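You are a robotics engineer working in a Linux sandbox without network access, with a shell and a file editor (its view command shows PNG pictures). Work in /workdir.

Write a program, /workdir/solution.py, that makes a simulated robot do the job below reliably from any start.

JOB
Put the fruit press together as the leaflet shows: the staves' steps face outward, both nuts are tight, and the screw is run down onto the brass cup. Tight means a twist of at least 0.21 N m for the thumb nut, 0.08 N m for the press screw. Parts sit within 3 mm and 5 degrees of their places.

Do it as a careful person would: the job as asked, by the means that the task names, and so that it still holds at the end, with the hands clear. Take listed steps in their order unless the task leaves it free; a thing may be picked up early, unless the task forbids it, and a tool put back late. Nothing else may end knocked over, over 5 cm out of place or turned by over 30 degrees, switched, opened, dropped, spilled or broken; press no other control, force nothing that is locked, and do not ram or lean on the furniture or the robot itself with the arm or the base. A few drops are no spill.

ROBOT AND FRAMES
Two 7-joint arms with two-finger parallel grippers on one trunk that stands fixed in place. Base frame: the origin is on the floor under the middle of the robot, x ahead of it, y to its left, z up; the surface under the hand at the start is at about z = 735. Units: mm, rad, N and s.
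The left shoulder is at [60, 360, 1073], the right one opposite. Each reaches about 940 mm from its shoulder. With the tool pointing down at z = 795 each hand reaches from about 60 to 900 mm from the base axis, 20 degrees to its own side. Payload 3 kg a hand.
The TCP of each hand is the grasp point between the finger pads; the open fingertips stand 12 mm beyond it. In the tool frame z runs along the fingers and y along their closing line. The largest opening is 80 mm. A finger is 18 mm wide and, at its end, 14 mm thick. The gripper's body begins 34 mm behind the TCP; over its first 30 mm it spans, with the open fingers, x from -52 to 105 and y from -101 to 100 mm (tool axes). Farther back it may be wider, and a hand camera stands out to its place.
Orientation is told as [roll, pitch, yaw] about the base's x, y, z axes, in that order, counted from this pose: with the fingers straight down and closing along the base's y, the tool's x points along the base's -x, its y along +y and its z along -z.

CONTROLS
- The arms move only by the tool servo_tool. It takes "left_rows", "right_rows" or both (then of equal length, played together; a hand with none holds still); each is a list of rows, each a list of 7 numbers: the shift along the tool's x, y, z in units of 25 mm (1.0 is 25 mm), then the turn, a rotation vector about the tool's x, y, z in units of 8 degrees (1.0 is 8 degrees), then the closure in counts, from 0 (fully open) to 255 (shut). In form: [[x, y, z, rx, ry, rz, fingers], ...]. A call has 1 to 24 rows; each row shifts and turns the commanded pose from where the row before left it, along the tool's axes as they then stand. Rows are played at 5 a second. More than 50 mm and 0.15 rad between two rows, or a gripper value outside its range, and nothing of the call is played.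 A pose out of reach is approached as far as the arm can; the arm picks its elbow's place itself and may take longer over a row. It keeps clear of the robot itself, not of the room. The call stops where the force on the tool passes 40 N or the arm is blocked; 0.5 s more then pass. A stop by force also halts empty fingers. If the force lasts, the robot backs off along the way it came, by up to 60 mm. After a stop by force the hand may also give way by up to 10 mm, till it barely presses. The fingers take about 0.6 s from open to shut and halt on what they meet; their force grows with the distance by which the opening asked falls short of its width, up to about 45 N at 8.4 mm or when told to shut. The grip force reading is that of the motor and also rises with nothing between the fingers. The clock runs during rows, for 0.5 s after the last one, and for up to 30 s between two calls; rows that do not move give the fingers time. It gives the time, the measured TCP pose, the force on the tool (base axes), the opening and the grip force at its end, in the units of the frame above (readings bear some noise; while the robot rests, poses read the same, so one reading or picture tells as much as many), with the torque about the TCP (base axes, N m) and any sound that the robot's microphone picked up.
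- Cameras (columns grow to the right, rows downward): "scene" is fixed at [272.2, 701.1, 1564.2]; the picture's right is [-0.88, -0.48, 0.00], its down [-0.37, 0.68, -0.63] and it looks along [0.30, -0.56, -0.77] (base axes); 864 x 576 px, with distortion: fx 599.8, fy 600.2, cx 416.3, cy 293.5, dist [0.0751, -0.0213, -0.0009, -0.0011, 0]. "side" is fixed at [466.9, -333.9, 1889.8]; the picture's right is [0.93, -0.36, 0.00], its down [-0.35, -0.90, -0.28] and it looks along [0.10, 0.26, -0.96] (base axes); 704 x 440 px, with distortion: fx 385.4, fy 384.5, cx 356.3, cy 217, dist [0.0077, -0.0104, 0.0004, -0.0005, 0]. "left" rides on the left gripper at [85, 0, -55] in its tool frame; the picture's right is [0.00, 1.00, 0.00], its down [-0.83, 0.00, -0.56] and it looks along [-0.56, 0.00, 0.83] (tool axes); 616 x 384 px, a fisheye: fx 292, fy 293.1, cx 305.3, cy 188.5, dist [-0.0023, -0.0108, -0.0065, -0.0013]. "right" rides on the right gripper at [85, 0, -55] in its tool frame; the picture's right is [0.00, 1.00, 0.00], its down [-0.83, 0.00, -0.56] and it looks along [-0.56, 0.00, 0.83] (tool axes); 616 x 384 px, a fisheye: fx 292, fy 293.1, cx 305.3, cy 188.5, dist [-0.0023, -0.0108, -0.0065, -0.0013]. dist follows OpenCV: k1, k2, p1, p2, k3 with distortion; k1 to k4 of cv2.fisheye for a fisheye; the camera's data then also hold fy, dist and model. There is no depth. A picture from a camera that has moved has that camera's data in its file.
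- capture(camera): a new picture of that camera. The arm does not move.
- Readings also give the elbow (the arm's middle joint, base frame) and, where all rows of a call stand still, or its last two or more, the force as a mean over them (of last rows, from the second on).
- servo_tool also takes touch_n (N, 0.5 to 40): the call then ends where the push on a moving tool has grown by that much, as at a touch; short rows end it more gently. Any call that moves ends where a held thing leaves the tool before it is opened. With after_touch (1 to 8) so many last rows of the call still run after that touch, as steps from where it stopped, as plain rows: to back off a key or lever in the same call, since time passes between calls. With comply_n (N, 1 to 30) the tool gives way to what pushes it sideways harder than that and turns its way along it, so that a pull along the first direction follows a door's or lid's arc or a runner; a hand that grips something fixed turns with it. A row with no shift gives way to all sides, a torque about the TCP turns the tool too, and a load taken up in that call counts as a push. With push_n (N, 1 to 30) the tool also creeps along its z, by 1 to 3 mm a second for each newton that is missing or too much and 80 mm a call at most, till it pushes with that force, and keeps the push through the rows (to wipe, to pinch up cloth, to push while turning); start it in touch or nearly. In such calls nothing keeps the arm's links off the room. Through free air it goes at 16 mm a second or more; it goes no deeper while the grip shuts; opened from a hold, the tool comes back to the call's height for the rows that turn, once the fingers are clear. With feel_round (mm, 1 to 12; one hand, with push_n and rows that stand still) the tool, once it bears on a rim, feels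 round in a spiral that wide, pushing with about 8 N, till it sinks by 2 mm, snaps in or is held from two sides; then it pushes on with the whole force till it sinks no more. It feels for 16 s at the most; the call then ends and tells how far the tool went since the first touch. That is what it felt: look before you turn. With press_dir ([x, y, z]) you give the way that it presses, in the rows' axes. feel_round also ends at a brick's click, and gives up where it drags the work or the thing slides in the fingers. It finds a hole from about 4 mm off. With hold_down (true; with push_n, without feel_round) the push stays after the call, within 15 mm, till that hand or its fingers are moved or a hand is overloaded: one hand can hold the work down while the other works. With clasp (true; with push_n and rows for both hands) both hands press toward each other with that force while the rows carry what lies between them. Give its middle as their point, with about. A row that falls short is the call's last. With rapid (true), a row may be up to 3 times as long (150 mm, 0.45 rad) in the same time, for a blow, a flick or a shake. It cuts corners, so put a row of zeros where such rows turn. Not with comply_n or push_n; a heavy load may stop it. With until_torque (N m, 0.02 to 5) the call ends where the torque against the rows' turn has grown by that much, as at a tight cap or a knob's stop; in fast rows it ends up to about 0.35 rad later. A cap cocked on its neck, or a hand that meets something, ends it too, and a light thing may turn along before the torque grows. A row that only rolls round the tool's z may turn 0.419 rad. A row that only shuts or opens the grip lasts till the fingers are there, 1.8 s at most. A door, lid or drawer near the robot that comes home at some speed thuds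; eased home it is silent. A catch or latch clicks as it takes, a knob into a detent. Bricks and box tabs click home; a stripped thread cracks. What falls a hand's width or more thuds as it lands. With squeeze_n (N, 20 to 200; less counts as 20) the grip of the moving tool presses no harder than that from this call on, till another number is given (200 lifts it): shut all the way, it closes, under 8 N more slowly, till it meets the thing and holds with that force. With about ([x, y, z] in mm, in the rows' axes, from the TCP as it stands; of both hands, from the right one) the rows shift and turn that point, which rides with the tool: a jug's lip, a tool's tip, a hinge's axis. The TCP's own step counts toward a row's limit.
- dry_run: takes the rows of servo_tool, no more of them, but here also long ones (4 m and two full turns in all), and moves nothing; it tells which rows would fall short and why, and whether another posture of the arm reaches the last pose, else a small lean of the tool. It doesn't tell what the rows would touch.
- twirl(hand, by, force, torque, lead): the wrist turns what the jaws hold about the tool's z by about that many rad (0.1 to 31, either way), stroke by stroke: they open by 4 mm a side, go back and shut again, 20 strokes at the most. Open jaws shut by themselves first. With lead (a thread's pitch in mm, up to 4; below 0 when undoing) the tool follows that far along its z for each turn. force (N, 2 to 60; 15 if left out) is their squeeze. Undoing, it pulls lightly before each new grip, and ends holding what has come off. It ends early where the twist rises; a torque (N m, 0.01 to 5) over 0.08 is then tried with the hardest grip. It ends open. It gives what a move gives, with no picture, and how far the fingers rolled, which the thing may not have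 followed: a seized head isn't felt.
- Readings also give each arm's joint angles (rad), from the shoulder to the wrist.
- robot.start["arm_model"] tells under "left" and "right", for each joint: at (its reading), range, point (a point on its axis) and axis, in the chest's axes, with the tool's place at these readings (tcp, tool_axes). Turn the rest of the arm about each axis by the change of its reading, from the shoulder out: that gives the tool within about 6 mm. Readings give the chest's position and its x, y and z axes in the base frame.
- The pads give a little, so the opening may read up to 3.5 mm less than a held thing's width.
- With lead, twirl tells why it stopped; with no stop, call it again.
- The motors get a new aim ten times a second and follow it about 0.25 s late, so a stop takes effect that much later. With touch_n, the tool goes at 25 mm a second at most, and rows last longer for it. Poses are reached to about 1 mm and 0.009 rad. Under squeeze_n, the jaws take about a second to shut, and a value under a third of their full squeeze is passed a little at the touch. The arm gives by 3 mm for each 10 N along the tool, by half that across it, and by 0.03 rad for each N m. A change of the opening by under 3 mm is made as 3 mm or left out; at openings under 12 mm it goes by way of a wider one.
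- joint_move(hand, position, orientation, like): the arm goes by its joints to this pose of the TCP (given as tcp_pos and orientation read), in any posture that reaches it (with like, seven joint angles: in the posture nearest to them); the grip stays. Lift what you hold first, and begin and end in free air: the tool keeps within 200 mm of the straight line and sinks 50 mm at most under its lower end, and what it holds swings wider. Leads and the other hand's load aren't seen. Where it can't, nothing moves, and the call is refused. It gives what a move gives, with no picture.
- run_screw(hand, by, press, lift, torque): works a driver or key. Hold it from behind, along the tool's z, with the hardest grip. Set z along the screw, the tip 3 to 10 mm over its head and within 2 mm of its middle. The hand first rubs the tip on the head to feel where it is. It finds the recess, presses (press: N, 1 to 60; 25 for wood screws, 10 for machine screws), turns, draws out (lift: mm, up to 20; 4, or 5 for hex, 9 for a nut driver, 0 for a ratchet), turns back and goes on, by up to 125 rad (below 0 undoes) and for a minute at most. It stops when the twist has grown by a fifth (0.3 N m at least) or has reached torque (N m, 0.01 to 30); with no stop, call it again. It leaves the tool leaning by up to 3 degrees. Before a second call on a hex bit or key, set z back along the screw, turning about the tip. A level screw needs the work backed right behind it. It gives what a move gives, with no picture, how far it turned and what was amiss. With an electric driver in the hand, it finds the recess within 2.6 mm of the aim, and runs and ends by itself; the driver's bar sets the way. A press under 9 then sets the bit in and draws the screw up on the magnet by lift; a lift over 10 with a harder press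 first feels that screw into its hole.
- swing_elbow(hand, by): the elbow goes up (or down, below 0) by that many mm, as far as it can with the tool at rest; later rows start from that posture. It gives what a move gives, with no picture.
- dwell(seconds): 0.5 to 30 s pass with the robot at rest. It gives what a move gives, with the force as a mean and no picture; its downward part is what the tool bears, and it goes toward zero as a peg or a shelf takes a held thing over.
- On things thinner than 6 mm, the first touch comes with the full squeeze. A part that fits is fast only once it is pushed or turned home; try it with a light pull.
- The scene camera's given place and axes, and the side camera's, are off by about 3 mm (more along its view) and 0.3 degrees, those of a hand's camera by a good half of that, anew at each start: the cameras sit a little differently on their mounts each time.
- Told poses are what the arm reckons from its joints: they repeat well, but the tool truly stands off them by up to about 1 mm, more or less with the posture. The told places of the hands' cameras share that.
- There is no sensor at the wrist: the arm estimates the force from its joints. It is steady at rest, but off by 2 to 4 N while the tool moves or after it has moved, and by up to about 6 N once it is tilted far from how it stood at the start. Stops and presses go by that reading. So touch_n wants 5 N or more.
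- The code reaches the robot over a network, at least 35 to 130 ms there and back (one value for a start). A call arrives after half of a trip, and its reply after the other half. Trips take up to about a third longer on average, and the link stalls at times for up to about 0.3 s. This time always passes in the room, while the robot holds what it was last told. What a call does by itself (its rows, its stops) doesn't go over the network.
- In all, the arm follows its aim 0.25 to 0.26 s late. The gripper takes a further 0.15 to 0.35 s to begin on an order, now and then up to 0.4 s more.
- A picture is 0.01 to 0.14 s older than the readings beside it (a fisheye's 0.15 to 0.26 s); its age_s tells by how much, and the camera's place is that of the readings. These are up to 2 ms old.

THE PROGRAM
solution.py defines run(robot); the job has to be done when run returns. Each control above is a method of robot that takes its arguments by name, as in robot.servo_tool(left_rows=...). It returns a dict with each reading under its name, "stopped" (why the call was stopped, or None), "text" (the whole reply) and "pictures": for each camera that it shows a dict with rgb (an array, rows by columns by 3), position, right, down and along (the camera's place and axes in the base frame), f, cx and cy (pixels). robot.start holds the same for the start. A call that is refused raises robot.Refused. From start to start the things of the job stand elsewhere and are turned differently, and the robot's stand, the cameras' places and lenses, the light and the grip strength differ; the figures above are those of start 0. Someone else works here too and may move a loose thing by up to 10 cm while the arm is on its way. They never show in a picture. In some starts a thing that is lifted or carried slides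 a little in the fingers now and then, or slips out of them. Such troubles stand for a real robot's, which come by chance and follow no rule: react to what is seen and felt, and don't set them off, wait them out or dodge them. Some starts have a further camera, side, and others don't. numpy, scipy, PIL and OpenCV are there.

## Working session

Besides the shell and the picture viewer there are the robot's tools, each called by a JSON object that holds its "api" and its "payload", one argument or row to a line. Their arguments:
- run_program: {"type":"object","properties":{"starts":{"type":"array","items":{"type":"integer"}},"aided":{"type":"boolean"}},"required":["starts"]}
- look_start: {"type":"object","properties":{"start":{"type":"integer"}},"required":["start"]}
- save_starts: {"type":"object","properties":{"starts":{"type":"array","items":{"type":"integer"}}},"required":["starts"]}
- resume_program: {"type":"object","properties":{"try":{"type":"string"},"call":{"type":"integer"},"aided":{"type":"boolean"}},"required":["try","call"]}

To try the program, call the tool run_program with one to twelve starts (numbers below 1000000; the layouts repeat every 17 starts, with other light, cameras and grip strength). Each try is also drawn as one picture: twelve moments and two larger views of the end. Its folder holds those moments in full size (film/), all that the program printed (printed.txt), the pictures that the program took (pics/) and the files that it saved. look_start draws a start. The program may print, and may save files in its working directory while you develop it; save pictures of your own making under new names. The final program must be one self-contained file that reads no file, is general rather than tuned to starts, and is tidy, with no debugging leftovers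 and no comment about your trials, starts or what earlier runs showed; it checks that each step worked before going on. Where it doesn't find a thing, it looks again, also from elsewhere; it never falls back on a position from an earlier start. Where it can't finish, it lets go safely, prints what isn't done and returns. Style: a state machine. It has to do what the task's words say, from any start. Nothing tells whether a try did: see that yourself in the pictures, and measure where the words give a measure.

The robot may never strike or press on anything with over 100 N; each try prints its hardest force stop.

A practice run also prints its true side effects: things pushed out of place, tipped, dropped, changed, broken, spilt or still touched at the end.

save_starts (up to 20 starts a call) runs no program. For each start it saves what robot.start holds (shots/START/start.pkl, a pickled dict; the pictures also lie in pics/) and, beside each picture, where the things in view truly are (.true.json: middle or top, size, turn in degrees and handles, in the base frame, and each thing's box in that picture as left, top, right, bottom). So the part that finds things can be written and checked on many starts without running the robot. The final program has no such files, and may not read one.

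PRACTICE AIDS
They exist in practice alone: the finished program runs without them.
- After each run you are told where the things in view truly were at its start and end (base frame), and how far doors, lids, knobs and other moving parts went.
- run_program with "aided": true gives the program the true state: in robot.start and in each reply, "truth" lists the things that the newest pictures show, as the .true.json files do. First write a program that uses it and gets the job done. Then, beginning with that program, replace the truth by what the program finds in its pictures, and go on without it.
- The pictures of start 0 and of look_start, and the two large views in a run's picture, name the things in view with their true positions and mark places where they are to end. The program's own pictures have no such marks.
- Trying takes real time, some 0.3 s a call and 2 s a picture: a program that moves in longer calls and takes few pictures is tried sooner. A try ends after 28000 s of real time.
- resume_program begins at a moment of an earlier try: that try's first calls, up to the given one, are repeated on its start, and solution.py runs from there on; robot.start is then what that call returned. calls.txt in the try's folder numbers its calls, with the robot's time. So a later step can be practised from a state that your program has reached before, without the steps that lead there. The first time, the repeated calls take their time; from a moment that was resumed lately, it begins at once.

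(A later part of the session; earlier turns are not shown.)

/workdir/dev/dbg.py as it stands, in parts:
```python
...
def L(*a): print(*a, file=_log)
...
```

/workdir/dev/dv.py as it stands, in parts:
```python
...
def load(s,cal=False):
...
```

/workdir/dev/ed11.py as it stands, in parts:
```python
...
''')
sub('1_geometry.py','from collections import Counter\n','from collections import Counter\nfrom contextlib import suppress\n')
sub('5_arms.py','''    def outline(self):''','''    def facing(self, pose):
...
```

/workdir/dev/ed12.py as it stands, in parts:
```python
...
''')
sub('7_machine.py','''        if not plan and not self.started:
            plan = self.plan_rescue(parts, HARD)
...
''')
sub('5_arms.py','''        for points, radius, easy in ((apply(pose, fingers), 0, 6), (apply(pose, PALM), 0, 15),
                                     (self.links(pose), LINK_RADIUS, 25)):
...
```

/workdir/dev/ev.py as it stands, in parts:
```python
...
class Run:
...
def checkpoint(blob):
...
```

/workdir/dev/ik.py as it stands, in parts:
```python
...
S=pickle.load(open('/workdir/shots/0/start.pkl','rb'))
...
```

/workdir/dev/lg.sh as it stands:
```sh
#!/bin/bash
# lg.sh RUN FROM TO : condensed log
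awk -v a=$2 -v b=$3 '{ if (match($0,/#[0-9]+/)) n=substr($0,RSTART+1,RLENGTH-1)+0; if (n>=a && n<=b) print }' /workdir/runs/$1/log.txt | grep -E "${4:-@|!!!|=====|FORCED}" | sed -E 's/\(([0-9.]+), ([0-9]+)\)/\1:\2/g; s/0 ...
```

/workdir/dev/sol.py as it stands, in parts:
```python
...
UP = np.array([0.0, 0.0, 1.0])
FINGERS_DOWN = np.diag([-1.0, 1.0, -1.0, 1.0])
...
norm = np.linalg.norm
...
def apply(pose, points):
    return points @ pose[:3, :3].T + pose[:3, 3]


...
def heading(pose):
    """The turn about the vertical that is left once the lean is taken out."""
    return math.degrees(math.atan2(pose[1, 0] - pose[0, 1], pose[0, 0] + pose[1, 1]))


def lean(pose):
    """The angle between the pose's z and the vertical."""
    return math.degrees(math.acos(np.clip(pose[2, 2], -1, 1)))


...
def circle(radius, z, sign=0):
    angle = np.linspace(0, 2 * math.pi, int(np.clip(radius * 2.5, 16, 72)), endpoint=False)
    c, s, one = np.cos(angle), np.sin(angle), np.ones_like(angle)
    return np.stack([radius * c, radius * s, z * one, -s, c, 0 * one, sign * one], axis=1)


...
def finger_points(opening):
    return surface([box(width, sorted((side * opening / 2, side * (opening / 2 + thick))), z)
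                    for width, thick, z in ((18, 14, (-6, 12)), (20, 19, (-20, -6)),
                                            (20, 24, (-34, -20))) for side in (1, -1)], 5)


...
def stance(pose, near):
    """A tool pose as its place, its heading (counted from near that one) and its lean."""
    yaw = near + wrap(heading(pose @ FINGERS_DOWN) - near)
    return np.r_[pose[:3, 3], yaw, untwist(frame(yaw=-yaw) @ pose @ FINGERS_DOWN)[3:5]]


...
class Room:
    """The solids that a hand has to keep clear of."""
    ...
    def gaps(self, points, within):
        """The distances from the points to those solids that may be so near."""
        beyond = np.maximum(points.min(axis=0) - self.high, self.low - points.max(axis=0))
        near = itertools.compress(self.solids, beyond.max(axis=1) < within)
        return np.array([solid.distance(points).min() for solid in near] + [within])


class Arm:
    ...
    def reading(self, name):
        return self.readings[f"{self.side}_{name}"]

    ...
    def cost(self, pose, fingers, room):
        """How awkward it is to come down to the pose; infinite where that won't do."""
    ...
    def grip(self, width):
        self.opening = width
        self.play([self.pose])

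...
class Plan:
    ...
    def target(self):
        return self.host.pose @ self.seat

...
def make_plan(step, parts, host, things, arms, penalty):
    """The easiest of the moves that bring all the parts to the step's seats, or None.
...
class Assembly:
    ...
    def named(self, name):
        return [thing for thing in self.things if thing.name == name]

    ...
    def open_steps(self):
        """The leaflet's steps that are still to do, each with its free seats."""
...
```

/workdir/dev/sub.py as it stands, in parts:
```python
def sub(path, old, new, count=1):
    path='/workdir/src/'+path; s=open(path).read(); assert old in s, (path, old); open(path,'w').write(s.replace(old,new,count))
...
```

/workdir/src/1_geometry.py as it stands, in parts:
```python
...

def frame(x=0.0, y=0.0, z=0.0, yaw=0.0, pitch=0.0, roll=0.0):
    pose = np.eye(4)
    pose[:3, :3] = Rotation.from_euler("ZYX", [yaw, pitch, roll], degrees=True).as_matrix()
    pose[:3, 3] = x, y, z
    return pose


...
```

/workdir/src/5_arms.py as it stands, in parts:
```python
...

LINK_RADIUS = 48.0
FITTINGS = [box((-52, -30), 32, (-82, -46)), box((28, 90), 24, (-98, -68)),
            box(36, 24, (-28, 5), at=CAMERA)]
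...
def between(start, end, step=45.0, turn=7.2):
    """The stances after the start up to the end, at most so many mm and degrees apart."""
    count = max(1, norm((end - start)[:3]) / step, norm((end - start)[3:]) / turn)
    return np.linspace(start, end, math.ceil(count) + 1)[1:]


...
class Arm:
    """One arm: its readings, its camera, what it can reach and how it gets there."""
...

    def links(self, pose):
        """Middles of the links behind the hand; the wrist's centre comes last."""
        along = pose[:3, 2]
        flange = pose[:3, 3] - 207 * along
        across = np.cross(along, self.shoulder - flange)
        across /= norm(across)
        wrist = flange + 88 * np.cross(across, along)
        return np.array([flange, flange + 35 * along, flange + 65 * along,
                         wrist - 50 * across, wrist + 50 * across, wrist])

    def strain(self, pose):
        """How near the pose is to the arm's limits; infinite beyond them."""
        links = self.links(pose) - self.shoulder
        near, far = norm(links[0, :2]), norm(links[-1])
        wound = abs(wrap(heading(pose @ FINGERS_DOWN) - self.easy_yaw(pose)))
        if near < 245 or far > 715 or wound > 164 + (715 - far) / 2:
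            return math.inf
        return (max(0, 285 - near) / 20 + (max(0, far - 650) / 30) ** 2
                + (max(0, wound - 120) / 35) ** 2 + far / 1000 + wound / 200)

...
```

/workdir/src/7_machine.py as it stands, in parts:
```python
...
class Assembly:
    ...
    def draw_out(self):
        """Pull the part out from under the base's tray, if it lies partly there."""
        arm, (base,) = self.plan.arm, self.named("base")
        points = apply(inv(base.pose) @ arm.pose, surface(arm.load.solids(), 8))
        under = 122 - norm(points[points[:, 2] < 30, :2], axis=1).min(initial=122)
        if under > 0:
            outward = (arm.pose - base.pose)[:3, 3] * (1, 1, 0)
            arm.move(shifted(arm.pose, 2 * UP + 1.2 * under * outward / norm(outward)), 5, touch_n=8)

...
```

View /workdir/out/a.png

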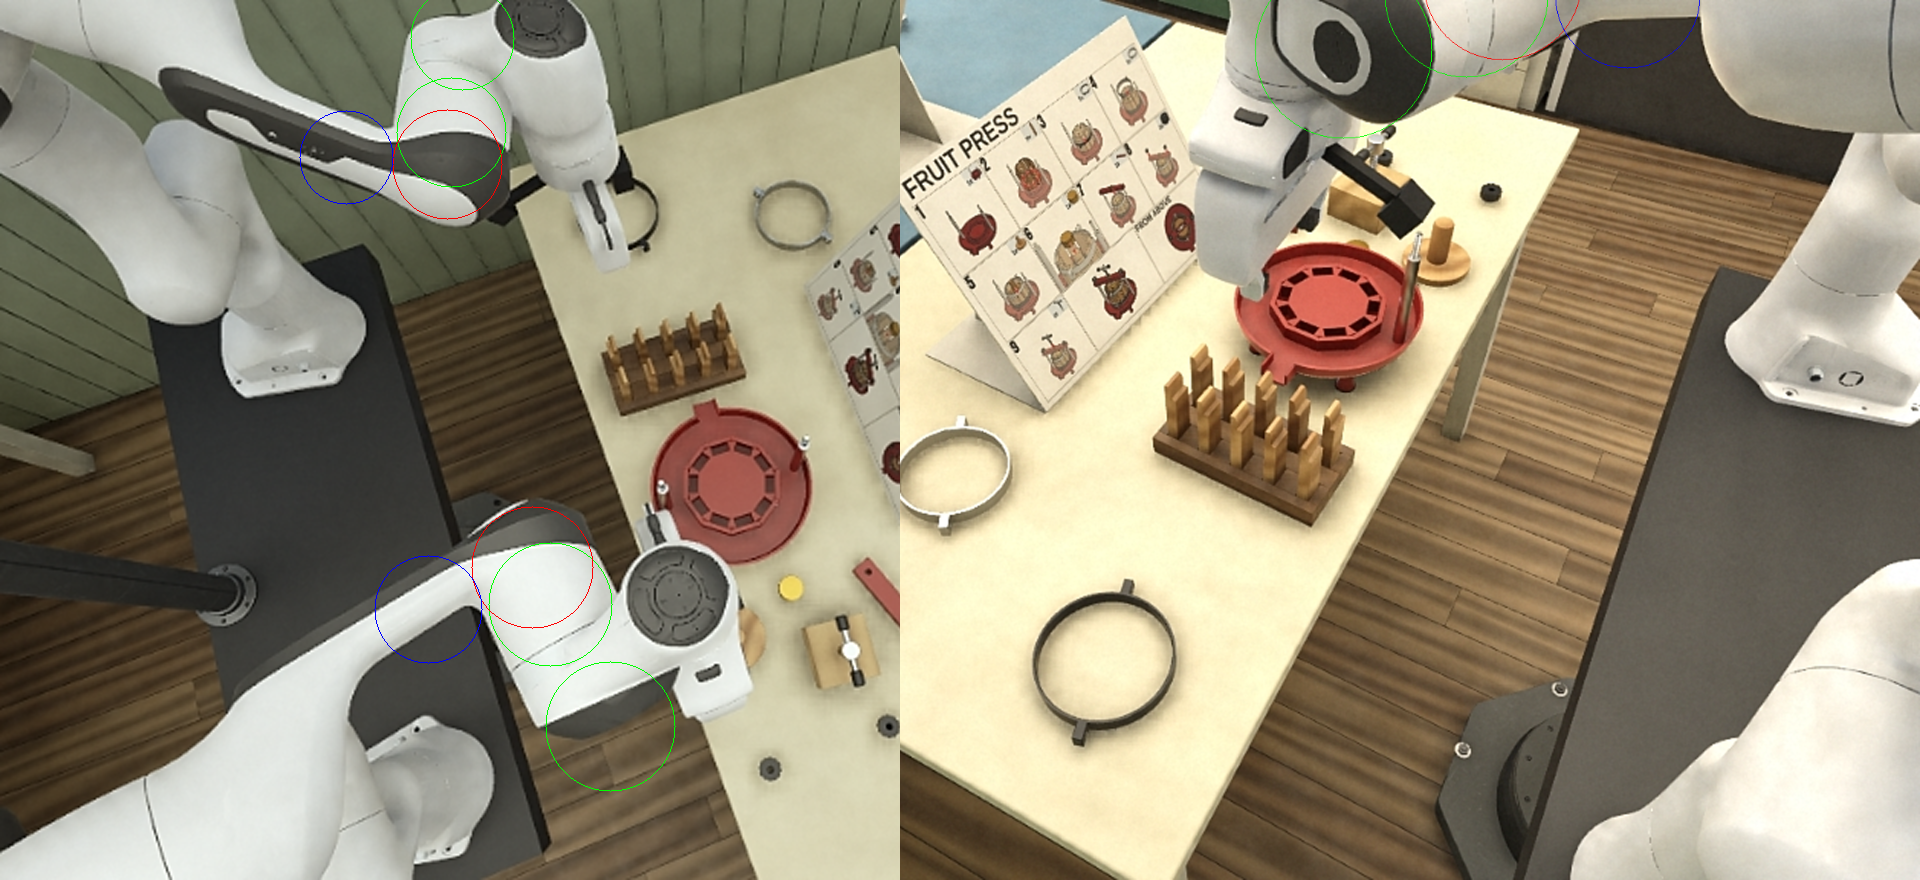

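```bash
cd /workdir/dev && cat ev.py && cat w9.py && cat dv.py | head -30 && head -c 700 ../runs/030_start62/calls.txt
```

```text
from dv import *
import sys, os
class Run:
    def __init__(s,name):
        s.dir=glob.glob(f'/workdir/runs/{name}*')[0] if '_' in name else None
        if os.path.isdir(f'/workdir/runs/{name}'): s.dir=f'/workdir/runs/{name}'
        s.D=pickle.load(open(s.dir+'/events.pkl','rb')); s.events=s.D['events']
        pics=[f for f in sorted(glob.glob(s.dir+'/pics/*.png'),key=lambda f:int(f.split('/')[-1].split('_')[0])) if '/000_' not in f]
        looks=s.D.get('looks')
        if looks is None:
            caps=[int(l.split()[0]) for l in open(s.dir+'/calls.txt') if 'capture' in l]; s.pic=dict(zip(caps,pics)); s.looks={}
        else:
            s.looks={l['n']:l for l in looks}; s.pic=dict(zip([l['n'] for l in looks],pics[-len(looks):]))
    def view(s,n,e=None):
        e=s.looks.get(n) or e; f=s.pic[n]
        d=json.load(open(f.replace('.png','.json'))); d['rgb']=cv2.imread(f)[:,:,::-1].copy()
        return View(d,e['pose'],Mount(s.D['mounts'][e['side']].copy()),e['w'])
    def case(s,e,which='after'):
        v=s.view(e['n'][0],e)
        mk=lambda name,pose,held:Thing(name,SHAPES[name].moved(inv(e['grip'])) if held else SHAPES[name],pose,held)
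        t=mk(e['name'],e[which],e['held']); others=[mk(n,p,False) for n,p in e['things']]
        if e['load'] and not e['held']: others.append(mk(*e['load'],True))
        return v,t,others
    def at(s,n,name=None): return [e for e in s.events if e['n'][0]==n and name in(None,e['name'])]
if __name__=='__main__':
    R=Run(sys.argv[1]); ims=[]
    for a in sys.argv[2:]:
        n,*o=a.split(':'); o=o+['']*3
        if o[0]=='raw':
            im=cv2.imread(R.pic[int(n)]); ims.append(cv2.resize(im[:,116:500],(500,500))); continue
        e=R.at(int(n))[int(o[0] or 0)]; v,t,others=R.case(e,'before' if o[1]=='b' else 'after')
        ims.append(show(v,[t],others,size=500,gain=1.6)); cv2.putText(ims[-1],f"{n} {t.name} {e['m']:.2f}",(5,18),0,.6,(255,255,255),2)
    c=min(3,len(ims)); ims+=[ims[0]*0]*(-len(ims)%c)
    cv2.imwrite('/workdir/out/a.png',np.vstack([np.hstack(ims[i:i+c]) for i in range(0,len(ims),c)]))
def checkpoint(blob):
    import io,zlib
    d={'shape'+k:v for k,v in SHAPES.items()}; d.update({k:v for k,v in vars(sol).items() if isinstance(v,type)})
    for s in STEPS:
        d['step'+s.name]=s; d.update({'grip%s%d'%(s.name,i):g for i,g in enumerate(s.grips)})
    class U(pickle.Unpickler):
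        def persistent_load(self,k): return d.get(k)
    A=Assembly.__new__(Assembly); A.__dict__.update(U(io.BytesIO(zlib.decompress(blob))).load()); return A
from ev import *
import sys
def at(name,what):
    R=Run(name)
    for n,st,blob in R.D['checks']:
        if st=='CHOOSE':
            A=checkpoint(blob)
            if A.open_steps() and A.open_steps()[0].name==what:
                if not hasattr(A,'table'): A.table=np.array([[300,1000],[-600,600]])
                return A,n
def tell(A,plan,tag):
    if not plan: print(tag,None); return
    f=finger_points(plan.step.opening); p=plan.part.pose@plan.grip.approach; arm=plan.arm
    oth=[t for t in A.things if t is not plan.part]
    print(tag,arm.side,'drag'*plan.dragging,'pass'*plan.passing,'cost %.1f strain %.1f grip %.1f'%(arm.cost(p,f,Room(oth)),arm.strain(p),plan.grip.cost),stance(p,0).round(),
      'palm %.1f %s'%min((Room([t]).gaps(apply(p,PALM),99).min(),t.name) for t in oth),'fing %.1f %s'%min((Room([t]).gaps(apply(p,f),99).min(),t.name) for t in oth),
      'link %.0f %s'%min((Room([t]).gaps(arm.links(p),199).min()-48,t.name) for t in oth), (plan.seat-plan.part.pose)[:2,3].round() if plan.dragging else '')
if __name__=='__main__':
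  for a in sys.argv[1:]:
    name,what=a.split(':'); A,n=at(name,what); step=A.open_steps()[0]; parts=[p for p in A.named(what) if p not in A.fitted]
    print(name,n,parts[0].pose[:2,3].round(),'base',A.named('base')[0].pose[:2,3].round(),'leaflet',A.named('leaflet')[0].pose[:2,3].round(),round(heading(A.named('leaflet')[0].pose)))
    tell(A,make_plan(step,parts,*A.named(step.host),A.things,A.arms,A.penalty),'  direct')
    t=time.time(); tell(A,A.plan_rescue(parts,HARD),'  rescue'); print('  %.0f s'%(time.time()-t))
from sol import *
import sol, pickle, glob, json, time
from view import tile
np.set_printoptions(precision=2,suppress=True,linewidth=200)
def tool(tcp,ori):
    T=np.eye(4); T[:3,:3]=Rotation.from_euler('xyz',ori).as_matrix(); T[:3,3]=tcp; return T@FINGERS_DOWN
a=np.radians(34.2); NOM=np.eye(4); NOM[:3,:3]=np.array([[0,1,0],[-np.cos(a),0,-np.sin(a)],[-np.sin(a),0,np.cos(a)]]).T; NOM[:3,3]=85,0,-55
def campose(p):
    T=np.eye(4); u,_,v=np.linalg.svd(np.array([p['right'],p['down'],p['along']]).T); T[:3,:3]=u@v; T[:3,3]=p['position']; return T
def load(s,cal=False):
    D=pickle.load(open(glob.glob(f'/workdir/runs/01[34]_start{s}/data.pkl')[0],'rb'))
    M={h:Mount(NOM.copy()) for h in('left','right')}
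    if cal:
        c=pickle.load(open('/workdir/dev/cal.pkl','rb'))[s]
        for h in M: M[h].pose=c[h]
    V=[]
    for v in D['views']:
        w=View(v['pic'],tool(v['tcp'],v['ori']),M[v['h']],v['w']); w.h=v['h']; w.tag=v['tag']; w.w=v['w']; V.append(w)
    tr=D['truth']; tr=tr['things'] if isinstance(tr,dict) else tr
    return V,M,truth(tr)
def truth(tr):
    out=[]
    for t in tr:
        x,y,z=t['centre']; yaw=t['yaw']; n=t['name']
        if n=='press base': out.append(Thing('base',SHAPES['base'],frame(x,y,735,yaw)@frame(y=10.5)))
        elif n=='stave': out.append(Thing(n,SHAPES[n],frame(x,y,z-50,yaw-90)))
        elif 'hoop' in n: out.append(Thing(n,SHAPES[n],frame(x,y,z-8,yaw)))
        elif n=='pressing plate': out.append(Thing('plate',SHAPES['plate'],frame(x,y,z-36)))
        elif n=='thrust cup': out.append(Thing('cup',SHAPES['cup'],frame(x,y,z-8)))
        elif n=='press beam': out.append(Thing('beam',SHAPES['beam'],frame(x,y,z-13,yaw)))
1 1.8 s servo_tool
2 1.9 s capture
3 2.0 s capture
4 4.0 s servo_tool
5 4.0 s capture
6 4.1 s capture
7 6.5 s servo_tool
8 6.6 s capture
9 6.6 s capture
10 8.6 s servo_tool
11 8.7 s capture
12 8.8 s capture
13 41.9 s servo_tool
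14 46.1 s servo_tool
15 46.2 s capture
16 51.4 s servo_tool
17 51.4 s capture
18 55.8 s servo_tool
19 57.6 s joint_move
20 61.8 s servo_tool
21 61.9 s capture
22 67.0 s servo_tool
23 67.1 s capture
24 80.4 s servo_tool
25 80.5 s capture
26 80.7 s dry_run
27 83.6 s servo_tool
28 83.7 s capture
29 85.3 s servo_tool
30 86.7 s servo_tool
31 90.3 s servo_tool
32 90.4 s capture
33 91.3 s servo_tool
34 91.4 s capture
35 93.7 s servo_tool
36 96.3 s servo_tool
37 97.4 s servo_
```

```bash
cd /workdir/dev && cat > wr.py <<'E'
from ev import *
from ik import S
def chain(side,q):
    m=S['arm_model'][side]; T=np.eye(4); P=[];A=[]
    for a,p,d in zip(np.array(m['axis']),np.array(m['point']),q-np.array(m['at'])):
        P.append(apply(T,p)+1073*UP); A.append(T[:3,:3]@a)
        R=np.eye(4); R[:3,:3]=cv2.Rodrigues(a/norm(a)*d)[0]; R[:3,3]=p-R[:3,:3]@p; T=T@R
    return np.array(P),np.array(A)
D=[]
for d in sorted(glob.glob('../runs/0[23][0-9]_start*/events.pkl')):
    if int(d.split('/')[2][:3])<27: continue
    R=Run(d.split('/')[2])
    for n,st,blob in R.D['checks']:
        if st in('CARRY','RELEASE','ALIGN','GRASP','RECOVER','SET_DOWN'):
            try: A=checkpoint(blob)
            except Exception as e: continue
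            if not A.plan: continue
            arm=A.plan.arm; q=np.array(arm.reading('joint angles')); P,X=chain(arm.side,q)
            D.append((d.split('/')[2],n,arm.side,arm.pose,q,P,X,A.plan.part.name))
pickle.dump(D,open('wr.pkl','wb')); print(len(D))
E
python3 wr.py; cat > wr2.py <<'E'
from dv import *
D=pickle.load(open('wr.pkl','rb'))
def model(side,pose,kind):
    sh=np.array([60,360 if side=='left' else -360,1073.]); along=pose[:3,2]; fl=pose[:3,3]-207*along
    if kind==0: el=sh
    else:
        w=fl-88*(fl-sh)*[1,1,0]/norm((fl-sh)[:2]); d=norm(w-sh); u=(w-sh)/d
        a=np.clip((327**2-393**2+d*d)/(2*d),-327,327); v=UP-u*u[2]; v/=norm(v); el=sh+a*u+math.sqrt(327**2-a*a)*v
    ac=np.cross(along,el-fl); ac/=norm(ac); w=fl+88*np.cross(ac,along)
    return w,ac,el
for kind in (0,1):
  for lo,hi in ((0,5),(5,15),(15,25),(25,60)):
    E=[]
    for r,n,side,pose,q,P,X,name in D:
        if not lo<=lean(pose@FINGERS_DOWN)<hi or pose[2,3]>1050: continue
        w,ac,el=model(side,pose,kind); sg=1 if side=='left' else -1
        true=P[5]-sg*100*X[5]; est=w-sg*100*ac
        E.append((norm(w-P[5]),norm(true-est),(true-est)[2],math.degrees(math.acos(min(1,ac@X[5]))),norm(el-P[3])))
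    E=np.array(E); print(kind,lo,hi,len(E),'med',np.median(E,0),'90',np.percentile(E,90,0),'98',np.percentile(E,98,0),'z2',np.percentile(E[:,2],2).round())
E
python3 wr2.py
```

```text
1820
0 0 5 670 med [  7.57  11.41   0.04   4.89 326.63] 90 [ 22.44  33.54   0.49  14.5  326.64] 98 [ 33.6   50.93   0.84  22.08 326.64] z2 -1.0
0 5 15 751 med [ 14.11  21.28   1.14   9.14 326.63] 90 [ 30.17  45.7    5.69  19.73 326.64] 98 [ 45.49  69.16   8.28  30.02 326.64] z2 -6.0
0 15 25 309 med [ 22.08  33.51   5.47  14.34 326.63] 90 [ 46.58  70.49  17.77  30.66 326.64] 98 [ 71.54 108.56  29.65  48.08 326.64] z2 -9.0
0 25 60 55 med [ 45.81  69.32  22.84  30.01 326.64] 90 [ 68.25 103.73  38.24  46.16 326.64] 98 [ 91.72 139.02  54.87  62.62 326.64] z2 -41.0
1 0 5 670 med [ 7.5  11.27  0.04  4.81 22.5 ] 90 [22.39 33.66  0.49 14.5  71.  ] 98 [ 33.49  50.71   0.84  21.94 109.25] z2 -1.0
1 5 15 751 med [10.61 16.    0.42  6.92 30.62] 90 [24.93 37.55  3.73 16.11 81.11] 98 [ 40.84  62.     6.58  26.67 121.02] z2 -8.0
1 15 25 309 med [10.98 16.39  1.6   7.04 29.13] 90 [29.89 45.43 10.4  19.64 91.92] 98 [ 47.55  72.25  17.57  31.47 137.09] z2 -12.0
1 25 60 55 med [20.05 29.68  7.9  12.56 65.55] 90 [ 49.88  75.49  21.68  32.67 139.32] 98 [104.88 158.02  25.35  72.62 237.13] z2 -61.0
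```

```bash
cd /workdir/dev && cat > wr3.py <<'E'
from dv import *
exec(open('wr2.py').read().split('for kind in')[0])
rows=[]
for r,n,side,pose,q,P,X,name in D:
    if pose[2,3]>1050: continue
    sg=1 if side=='left' else -1; sh=np.array([60,360*sg,1073.])
    w=P[5]; u=(w-sh)/norm(w-sh); v=UP-u*u[2]; v/=norm(v); s=np.cross(v,u); e=P[3]-sh
    sw=sg*math.degrees(math.atan2(e@s,e@v)); az=sg*math.degrees(math.atan2(u[1],u[0]))
    rows.append((sw,math.degrees(q[6])+45,az,(pose[:3,2]@s)*sg*57,norm(w-sh)))
R=np.array(rows); print(R.mean(0),R.std(0)); print(np.corrcoef(R.T)[0])
A=np.c_[np.ones(len(R)),R[:,1:4]]; c=np.linalg.lstsq(A,R[:,0],rcond=None)[0]; print(c,(R[:,0]-A@c).std(),np.percentile(R[:,0],[2,10,50,90,98]))
E
python3 wr3.py
```

```text
[  6.4    2.96 -24.15  -0.04 543.57] [13.72 66.34 14.84  9.26 94.25]
[ 1.   -0.24 -0.18 -0.04  0.2 ]
[ 1.71 -0.05 -0.2  -0.1 ] 12.992909661395425 [-14.13  -4.49   4.8   20.99  33.44]
```

```bash
cd /workdir/dev && cat sub.py && python3 w9.py 030_start61:cup 030_start55:cup 030_start63:beam && cat w8.py
```

```text
def sub(path, old, new, count=1):
    path='/workdir/src/'+path; s=open(path).read(); assert old in s, (path, old); open(path,'w').write(s.replace(old,new,count))
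def between(path, a, b, new):
    path='/workdir/src/'+path; s=open(path).read(); i=s.index(a); j=s.index(b,i) if b else len(s); open(path,'w').write(s[:i]+new+s[j:])
030_start61 281 [821.  20.] base [648.  68.] leaflet [878. 127.] 0
  direct left   cost 107.1 strain 6.7 grip 10.6 [824.  18. 757. 140.  -0.  15.] palm 0.8 base fing 21.5 leaflet link 7 stave 
  rescue None
  3 s
030_start55 245 [818. -89.] base [632.   5.] leaflet [909. -34.] -4
  direct right   cost 9.2 strain 5.4 grip 5.1 [817. -89. 756. 150.   0.   6.] palm 33.3 base fing 15.6 beam link 15 base 
  rescue right drag  cost 6.2 strain 4.1 grip 1.6 [818. -87. 766.  90.   0. -25.] palm 10.6 base fing 46.8 beam link 46 screw [ -7. -39.]
  70 s
030_start63 261 [ 838. -214.] base [ 652. -169.] leaflet [ 907. -110.] 3
  direct right   cost 8.8 strain 2.9 grip 35.5 [ 843. -266.  757.  -85.    9.   20.] palm 7.3 leaflet fing 33.0 leaflet link 49 base 
  rescue right drag  cost 2.9 strain 1.8 grip 0.4 [ 851. -281.  766.   30.    0.  -12.] palm 12.6 base fing 49.8 leaflet link 23 base [-40. -69.]
  11 s
from ev import *
import sys,collections
seen=set()
for d in sorted(glob.glob('/workdir/runs/030_*')+glob.glob('/workdir/runs/02[0-2]_*'),reverse=True):
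    name=d.split('/')[-1]; lay=int(name.split('start')[1])%17
    if lay in seen: continue
    try:
        R=Run(name); out=collections.defaultdict(list)
        for n,st,blob in R.D['checks']:
            if st=='REACH':
                A=checkpoint(blob); p=A.plan
                if p.passing: continue
                f=finger_points(p.step.opening); room=Room([t for t in A.things if t is not p.part])
                out[p.part.name].append((p.arm.cost(p.part.pose@p.grip.approach,f,room)+p.grip.cost, p.arm.cost(p.target@p.grip.pose,f,room)))
    except Exception as e: continue
    if 'screw' not in out: continue
    seen.add(lay)
    print(lay,name,' '.join('%s %.0f/%.0f'%(k[:4],*np.max(v,axis=0)) for k,v in out.items()))
```

```bash
cd /workdir/dev && cat > w10.py <<'E'
from ev import *
import sys,collections
seen=set(); par=int(sys.argv[1])
for d in sorted(glob.glob('/workdir/runs/030_*')+glob.glob('/workdir/runs/02[0-2]_*'),reverse=True):
    name=d.split('/')[-1]; lay=int(name.split('start')[1])%17
    if lay in seen or lay%2!=par: continue
    try: R=Run(name)
    except Exception: continue
    out=collections.defaultdict(list); C=[]
    for n,st,blob in R.D['checks']:
        if st=='CHOOSE':
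            try: A=checkpoint(blob)
            except Exception: continue
            if A.open_steps() and not A.started: C.append(A)
    if not C or C[-1].open_steps()[0].name!='screw': continue
    for A in C:
        step=A.open_steps()[0]
        if step.name=='stave' and len(step.seats) not in (10,5,1): continue
        parts=[p for p in A.named(step.name) if p not in A.fitted]
        p=make_plan(step,parts,*A.named(step.host),A.things,A.arms,lambda a,g:0)
        if not p: out[step.name].append((999,999)); continue
        f=finger_points(p.step.opening); room=Room([t for t in A.things if t is not p.part])
        out[p.part.name].append((p.arm.cost(p.part.pose@p.grip.approach,f,room)+p.grip.cost, p.arm.cost(p.target@p.grip.pose,f,room)))
    seen.add(lay)
    print('%2d'%lay,name,' '.join('%s %.0f/%.0f'%(k[:4],*np.max(v,axis=0)) for k,v in out.items()),flush=True)
E
time (python3 w10.py 0 > ../out/p0.txt & python3 w10.py 1 > ../out/p1.txt; wait); sort -n ../out/p0.txt ../out/p1.txt | tee ../out/before.txt
```

```text
 0 022_start51 stav 5/1 wide 1/4 narr 2/1 plat 0/2 cup 12/1 beam 5/1 nut 1/1 scre 1/1
 1 022_start35 stav 1/4 wide 1/2 narr 2/1 plat 1/2 cup 0/3 beam 9/1 nut 0/1 scre 1/1
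 2 022_start53 stav 1/4 wide 1/3 narr 2/1 plat 0/2 cup 0/3 beam 3/1 nut 1/1 scre 1/1
 3 030_start54 stav 2/10 wide 1/2 narr 2/1 plat 0/3 cup 1/3 beam 1/1 nut 2/1 scre 1/4
 4 030_start55 stav 1/2 wide 1/1 narr 2/1 plat 0/2 cup 14/1 beam 5/1 nut 1/1 scre 1/1
 5 030_start56 stav 1/4 wide 2/1 narr 1/1 plat 0/1 cup 0/2 beam 1/1 nut 0/1 scre 1/1
 6 030_start57 stav 3/1 wide 1/2 narr 1/1 plat 0/2 cup 9/3 beam 4/1 nut 10/1 scre 1/1
 7 030_start58 stav 2/1 wide 1/1 narr 2/1 plat 0/2 cup 1/2 beam 1/1 nut 2/1 scre 0/1
 8 030_start59 stav 2/4 wide 1/2 narr 2/1 plat 1/2 cup 1/3 beam 5/1 nut 1/1 scre 1/1
 9 030_start60 stav 1/3 wide 1/1 narr 2/1 plat 0/2 cup 0/3 beam 6/1 nut 0/1 scre 1/1
10 022_start44 stav 2/3 wide 2/1 narr 2/1 plat 1/2 cup 123/1 beam 2/1 nut 1/1 scre 1/2
11 022_start45 stav 2/1 wide 1/1 narr 1/1 plat 0/2 cup 4/2 beam 5/1 nut 0/1 scre 1/1
12 030_start63 stav 5/1 wide 2/1 narr 3/1 plat 0/2 cup 1/4 beam 999/999 nut 1/1 scre 1/1
13 030_start64 stav 2/1 wide 1/1 narr 2/1 plat 0/2 cup 1/2 beam 1/1 nut 1/1 scre 1/1
14 030_start65 stav 3/2 wide 2/1 narr 1/1 plat 0/2 cup 1/3 beam 1/1 nut 1/1 scre 1/1
15 022_start49 stav 1/2 wide 1/1 narr 1/1 plat 0/2 cup 0/2 beam 5/1 nut 1/1 scre 0/1
16 022_start50 stav 2/1 wide 1/1 narr 1/1 plat 0/2 cup 0/3 beam 1/1 nut 1/1 scre 1/1
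real	1m26.444s
user	2m45.203s
sys	0m0.136s
```

```bash
cd /workdir/dev && python3 - <<'E'
from sub import *
between('5_arms.py','    def links(self, pose):','    def strain(', '''    def links(self, pose):
        """Middles of the links behind the hand, with the elbow up; the wrist's centre comes last."""
        along = pose[:3, 2]
        flange = pose[:3, 3] - 207 * along
        back = unit(self.shoulder - flange)
        far = norm(self.shoulder - flange)
        bend = math.acos(min(1, (far ** 2 + FOREARM ** 2 - UPPER_ARM ** 2) / (2 * FOREARM * far)))
        forearm = math.cos(bend) * back + math.sin(bend) * unit(UP - back[2] * back)
        inward = unit(np.cross(forearm, along)) * self.sign
        return flange + LINKS @ [along, np.cross(along, inward) * self.sign, inward, forearm]

''')
sub('5_arms.py','LINK_RADIUS = 48.0\n','''UPPER_ARM, FOREARM = 327.0, 470.0
LINK_RADIUS = 48.0
# From the flange: along the tool, toward the wrist, toward the other arm and up the forearm.
LINKS = np.array([(0, 0, 0, 0), (35, 0, 0, 0), (65, 0, 0, 0), (0, 88, -35, 0), (6, 88, 45, 0),
                  (10, 88, 95, 0), (0, 88, 88, 70), (0, 88, 70, 140), (0, 88, 0, 0)])
''')
sub('1_geometry.py','def frame(','def unit(vector):\n    return vector / norm(vector)\n\n\ndef frame(')
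sub('7_machine.py','1.2 * under * outward / norm(outward)','1.2 * under * unit(outward)')
E
cd .. && ./build.sh && cd dev && cat > wr4.py <<'E'
from dv import *
D=pickle.load(open('wr.pkl','rb'))
class Rb: start={'chest position':[0,0,1073]}
E=[]
for r,n,side,pose,q,P,X,name in D:
    if pose[2,3]>1050: continue
    sg=1 if side=='left' else -1
    a=Arm.__new__(Arm); a.sign=sg; a.shoulder=np.array([60,360*sg,1073.]); L=a.links(pose)
    E.append((norm(L[-1]-P[5]),norm(L[5]-(P[5]-sg*95*X[5])),norm(L[7]-(P[5]-sg*70*X[5]+140*unit(P[3]-P[5])))))
print(np.percentile(E,[50,90,98],axis=0))
E
python3 wr4.py; (python3 w10.py 0 > ../out/p0.txt & python3 w10.py 1 > ../out/p1.txt; wait); sort -n ../out/p0.txt ../out/p1.txt | tee ../out/after.txt; python3 w9.py 030_start61:cup 030_start63:beam
```

```text
[[ 9.53 17.21 23.85]
 [25.32 38.4  49.28]
 [41.44 61.7  75.95]]
 0 022_start51 stav 5/1 wide 1/4 narr 2/1 plat 0/2 cup 12/1 beam 5/1 nut 1/1 scre 1/1
 1 022_start35 stav 1/4 wide 1/2 narr 2/1 plat 1/2 cup 0/3 beam 9/1 nut 0/1 scre 1/1
 2 022_start53 stav 1/4 wide 1/3 narr 2/1 plat 0/2 cup 0/3 beam 3/1 nut 1/1 scre 1/1
 3 030_start54 stav 2/10 wide 1/2 narr 2/1 plat 0/3 cup 1/3 beam 1/1 nut 2/1 scre 1/4
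 4 030_start55 stav 1/2 wide 1/1 narr 2/1 plat 0/2 cup 25/2 beam 5/1 nut 1/1 scre 1/1
 5 030_start56 stav 1/4 wide 2/1 narr 1/1 plat 0/1 cup 0/2 beam 1/1 nut 0/1 scre 1/1
 6 030_start57 stav 3/1 wide 1/2 narr 1/1 plat 0/2 cup 30/1 beam 4/1 nut 10/1 scre 1/1
 7 030_start58 stav 2/1 wide 1/1 narr 2/1 plat 0/2 cup 1/2 beam 1/1 nut 2/1 scre 0/1
 8 030_start59 stav 2/4 wide 1/2 narr 2/1 plat 1/2 cup 1/3 beam 5/1 nut 1/1 scre 1/1
 9 030_start60 stav 1/3 wide 1/1 narr 2/1 plat 0/2 cup 0/3 beam 8/1 nut 0/1 scre 1/1
10 022_start44 stav 2/3 wide 2/1 narr 2/1 plat 1/2 cup 999/999 beam 2/1 nut 1/1 scre 1/2
11 022_start45 stav 2/1 wide 1/2 narr 1/1 plat 0/2 cup 4/2 beam 5/1 nut 0/1 scre 1/1
12 030_start63 stav 5/1 wide 2/1 narr 3/1 plat 0/2 cup 1/4 beam 999/999 nut 1/1 scre 1/1
13 030_start64 stav 2/1 wide 1/1 narr 2/1 plat 0/2 cup 1/2 beam 1/1 nut 1/1 scre 1/1
14 030_start65 stav 3/2 wide 1/2 narr 1/1 plat 0/2 cup 1/3 beam 1/1 nut 1/1 scre 1/1
15 022_start49 stav 1/2 wide 1/1 narr 1/1 plat 0/2 cup 0/2 beam 5/1 nut 1/1 scre 0/1
16 022_start50 stav 2/1 wide 1/1 narr 1/1 plat 0/2 cup 0/3 beam 1/1 nut 1/1 scre 1/1
030_start61 281 [821.  20.] base [648.  68.] leaflet [878. 127.] 0
  direct None
  rescue None
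  3 s
030_start63 261 [ 838. -214.] base [ 652. -169.] leaflet [ 907. -110.] 3
  direct right   cost 11.6 strain 3.4 grip 36.8 [ 843. -267.  757.  -86.    8.   30.] palm 3.8 leaflet fing 32.9 leaflet link 37 base 
  rescue right drag  cost 4.7 strain 2.4 grip 1.6 [ 847. -282.  767.   75.    0.  -25.] palm 9.0 leaflet fing 54.1 leaflet link 34 base [-61. -51.]
  11 s
```

```bash
cd /workdir/dev && cat > wr5.py <<'E'
from ev import *
from ik import S
exec(open('wr.py').read().split('D=[]')[0].split('from ik import S')[1])
for name in sys.argv[1:]:
    R=Run(name)
    for n,st,blob in R.D['checks']:
        if st=='CARRY':
            A=checkpoint(blob)
            if A.plan.part.name!='cup': continue
            arm=A.plan.arm; q=np.array(arm.reading('joint angles')); P,X=chain(arm.side,q); sg=arm.sign
            print(name,n,arm.side,stance(arm.pose,0).round(),'q',np.degrees(q).round(),'base',A.named('base')[0].pose[:2,3].round(),round(heading(A.named('base')[0].pose)))
            L=arm.links(arm.pose); al=arm.pose[:3,2]; fl=arm.pose[:3,3]-207*al
            T=fl+LINKS@[al,unit(P[5]-P[6]-al*((P[5]-P[6])@al)),-sg*X[5],unit(P[3]-P[5])]
            for l,t in zip(L,T):
                g=lambda p:min((round(Room([x]).gaps(p[None],199).min()-48),x.name) for x in A.things)
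                print('  ',l.round(),g(l),t.round(),g(t))
E
ls -d ../runs/*_start{10,27,44,61,4,21,38,55,6,23,40,57} 2>/dev/null | tr '\n' ' '; python3 wr5.py 022_start44 030_start55 030_start57; dev/lg.sh 2>/dev/null; grep -n "=====" ../runs/030_start61/log.txt | tail -5
```

```text
../runs/013_start21 ../runs/013_start23 ../runs/014_start27 ../runs/020_start27 ../runs/021_start38 ../runs/021_start40 ../runs/022_start44 ../runs/025_start4 ../runs/027_start4 ../runs/027_start6 ../runs/029_start10 ../runs/030_start55 ../runs/030_start57 ../runs/030_start61 022_start44 256 left [823.  18. 758. 140.  -0.  15.] q [  12.   81.   27.   40.  -27.   48. -190.] base [648.  69.] -89
   [783.  52. 958.] (49, 'narrow hoop') [783.  52. 958.] (49, 'narrow hoop')
   [790.  46. 924.] (31, 'narrow hoop') [790.  46. 924.] (31, 'narrow hoop')
   [796.  41. 895.] (26, 'narrow hoop') [796.  41. 895.] (26, 'narrow hoop')
   [716. 115. 934.] (10, 'narrow hoop') [726. 124. 934.] (17, 'narrow hoop')
   [687.  40. 934.] (6, 'stave') [687.  54. 932.] (5, 'stave')
   [669.  -7. 934.] (-22, 'base') [663.  10. 930.] (-10, 'base')
   [607.  28. 958.] (22, 'base') [604.  46. 959.] (31, 'stave')
   [551.  71. 971.] (46, 'narrow hoop') [552.  90. 978.] (54, 'narrow hoop')
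   [703.  82. 936.] (8, 'stave') [709.  94. 936.] (8, 'stave')
030_start55 253 right [818. -88. 756. 150.   0.   6.] q [  13.   78.   19.   41.  -27.   60. -121.] base [632.   5.] -85
   [799. -77. 962.] (100, 'narrow hoop') [799. -77. 962.] (100, 'narrow hoop')
   [802. -79. 927.] (87, 'narrow hoop') [802. -79. 927.] (87, 'narrow hoop')
   [805. -81. 897.] (78, 'base') [805. -81. 897.] (78, 'base')
   [ 731. -143.  959.] (54, 'base') [ 740. -151.  960.] (66, 'base')
   [702. -69. 946.] (16, 'base') [702. -82. 947.] (12, 'base')
   [684. -23. 938.] (11, 'narrow hoop') [678. -38. 939.] (11, 'narrow hoop')
   [621. -53. 959.] (-3, 'base') [618. -69. 968.] (-7, 'base')
   [563. -95. 970.] (31, 'base') [ 564. -110.  988.] (41, 'base')
   [ 718. -110.  956.] (30, 'base') [ 723. -120.  957.] (38, 'base')
030_start57 262 right [ 853. -144.  750.   30.    0.  -10.] q [ 13.  78.   4.  42.  -1.  50. -16.] base [641. -98.] -92
   [ 822. -163.  953.] (91, 'narrow hoop') [ 822. -163.  953.] (91, 'narrow hoop')
   [ 827. -159.  919.] (80, 'narrow hoop') [ 827. -159.  919.] (80, 'narrow hoop')
   [ 832. -157.  889.] (76, 'base') [ 832. -157.  889.] (76, 'base')
   [ 746. -217.  937.] (59, 'base') [ 746. -217.  937.] (59, 'base')
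   [ 728. -139.  935.] (17, 'narrow hoop') [ 727. -139.  935.] (17, 'narrow hoop')
   [716. -90. 934.] (6, 'narrow hoop') [715. -91. 934.] (6, 'narrow hoop')
   [ 650. -115.  957.] (32, 'base') [ 651. -116.  965.] (33, 'base')
   [ 588. -149.  970.] (23, 'base') [ 592. -151.  985.] (28, 'base')
   [ 737. -183.  939.] (41, 'narrow hoop') [ 738. -183.  939.] (41, 'narrow hoop')
298:===== stave left grip [-3.0 0.0 95.5 90.0 0.0 0.0] () seat [-33 45 45 0 0 126]
323:===== wide hoop left grip [84.1 0.0 16.9 0.0 0.0 30.0] () seat [0 0 63 -0 -0 -90]
349:===== narrow hoop left grip [75.1 0.0 15.4 0.0 0.0 10.0] () seat [0 0 127 -0 -0 -90]
374:===== plate left grip [0.0 0.0 65.0 0.0 0.0 0.0] () seat [0 0 63 0 0 40]
399:===== cup left grip [-3.4 0.0 21.9 0.0 0.0 15.0] () seat [0 0 60 0 0 -10]
```

```bash
cd /workdir/dev && cat > fa2.py <<'E'
from ev import *
from ik import S
exec(open('wr.py').read().split('D=[]')[0].split('from ik import S')[1])
# hand-camera pictures that show the other arm are rare; use the fixed cameras at several starts
ims=[]
for s,cam,side in ((0,'side','right'),(0,'side','left'),(0,'scene','left')):
    St=pickle.load(open(f'/workdir/shots/{s}/start.pkl','rb')); p=St['pictures'][cam]; k=4
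    im=cv2.resize(np.ascontiguousarray(p['rgb'][:,:,::-1]),None,fx=k,fy=k,interpolation=cv2.INTER_CUBIC)
    R=np.array([p['right'],p['down'],p['along']]); c=np.array(p['position'])
    K=np.array([[p['f'],0,p['cx']],[0,p['fy'],p['cy']],[0,0,1]])
    pr=lambda X:(cv2.projectPoints((X-c)@R.T,np.zeros(3),np.zeros(3),K,np.array(p['dist']))[0][:,0]+.5)*k
    m=St['arm_model'][side]; P=np.array(m['point'])+[0,0,1073]; A=np.array(m['axis']); sg=1 if side=='left' else -1
    F=np.eye(4); F[:3,0]=unit(P[3]-P[5]); F[:3,2]=-sg*A[5]; F[:3,0]=unit(F[:3,0]-F[:3,2]*(F[:3,0]@F[:3,2])); F[:3,1]=np.cross(F[:3,2],F[:3,0]); F[:3,3]=P[5]
    for z,r,col in ((-50,48,(0,255,0)),(50,48,(0,255,0)),(90,52,(255,0,0)),(110,52,(0,0,255)),(128,40,(0,200,255))):
        cv2.polylines(im,[pr(apply(F,circle(r,z)[:,:3])).astype(np.int32)],True,col,1)
    for x in (70,140,210,280):
        for z in (0,50,100):
            cv2.polylines(im,[pr(apply(F,np.array([(x,-45,z),(x,45,z)],float))).astype(np.int32)],False,(255,0,255),1)
    u=pr(apply(F,np.array([[90,0,50.]])))[0].astype(int)
    im=cv2.copyMakeBorder(im,500,500,500,500,0); ims.append(im[u[1]+500-400:u[1]+500+400,u[0]:u[0]+1000])
cv2.imwrite('../out/a.png',np.hstack(ims[:2]))
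E
python3 fa2.py
```

```text
(no output)
```

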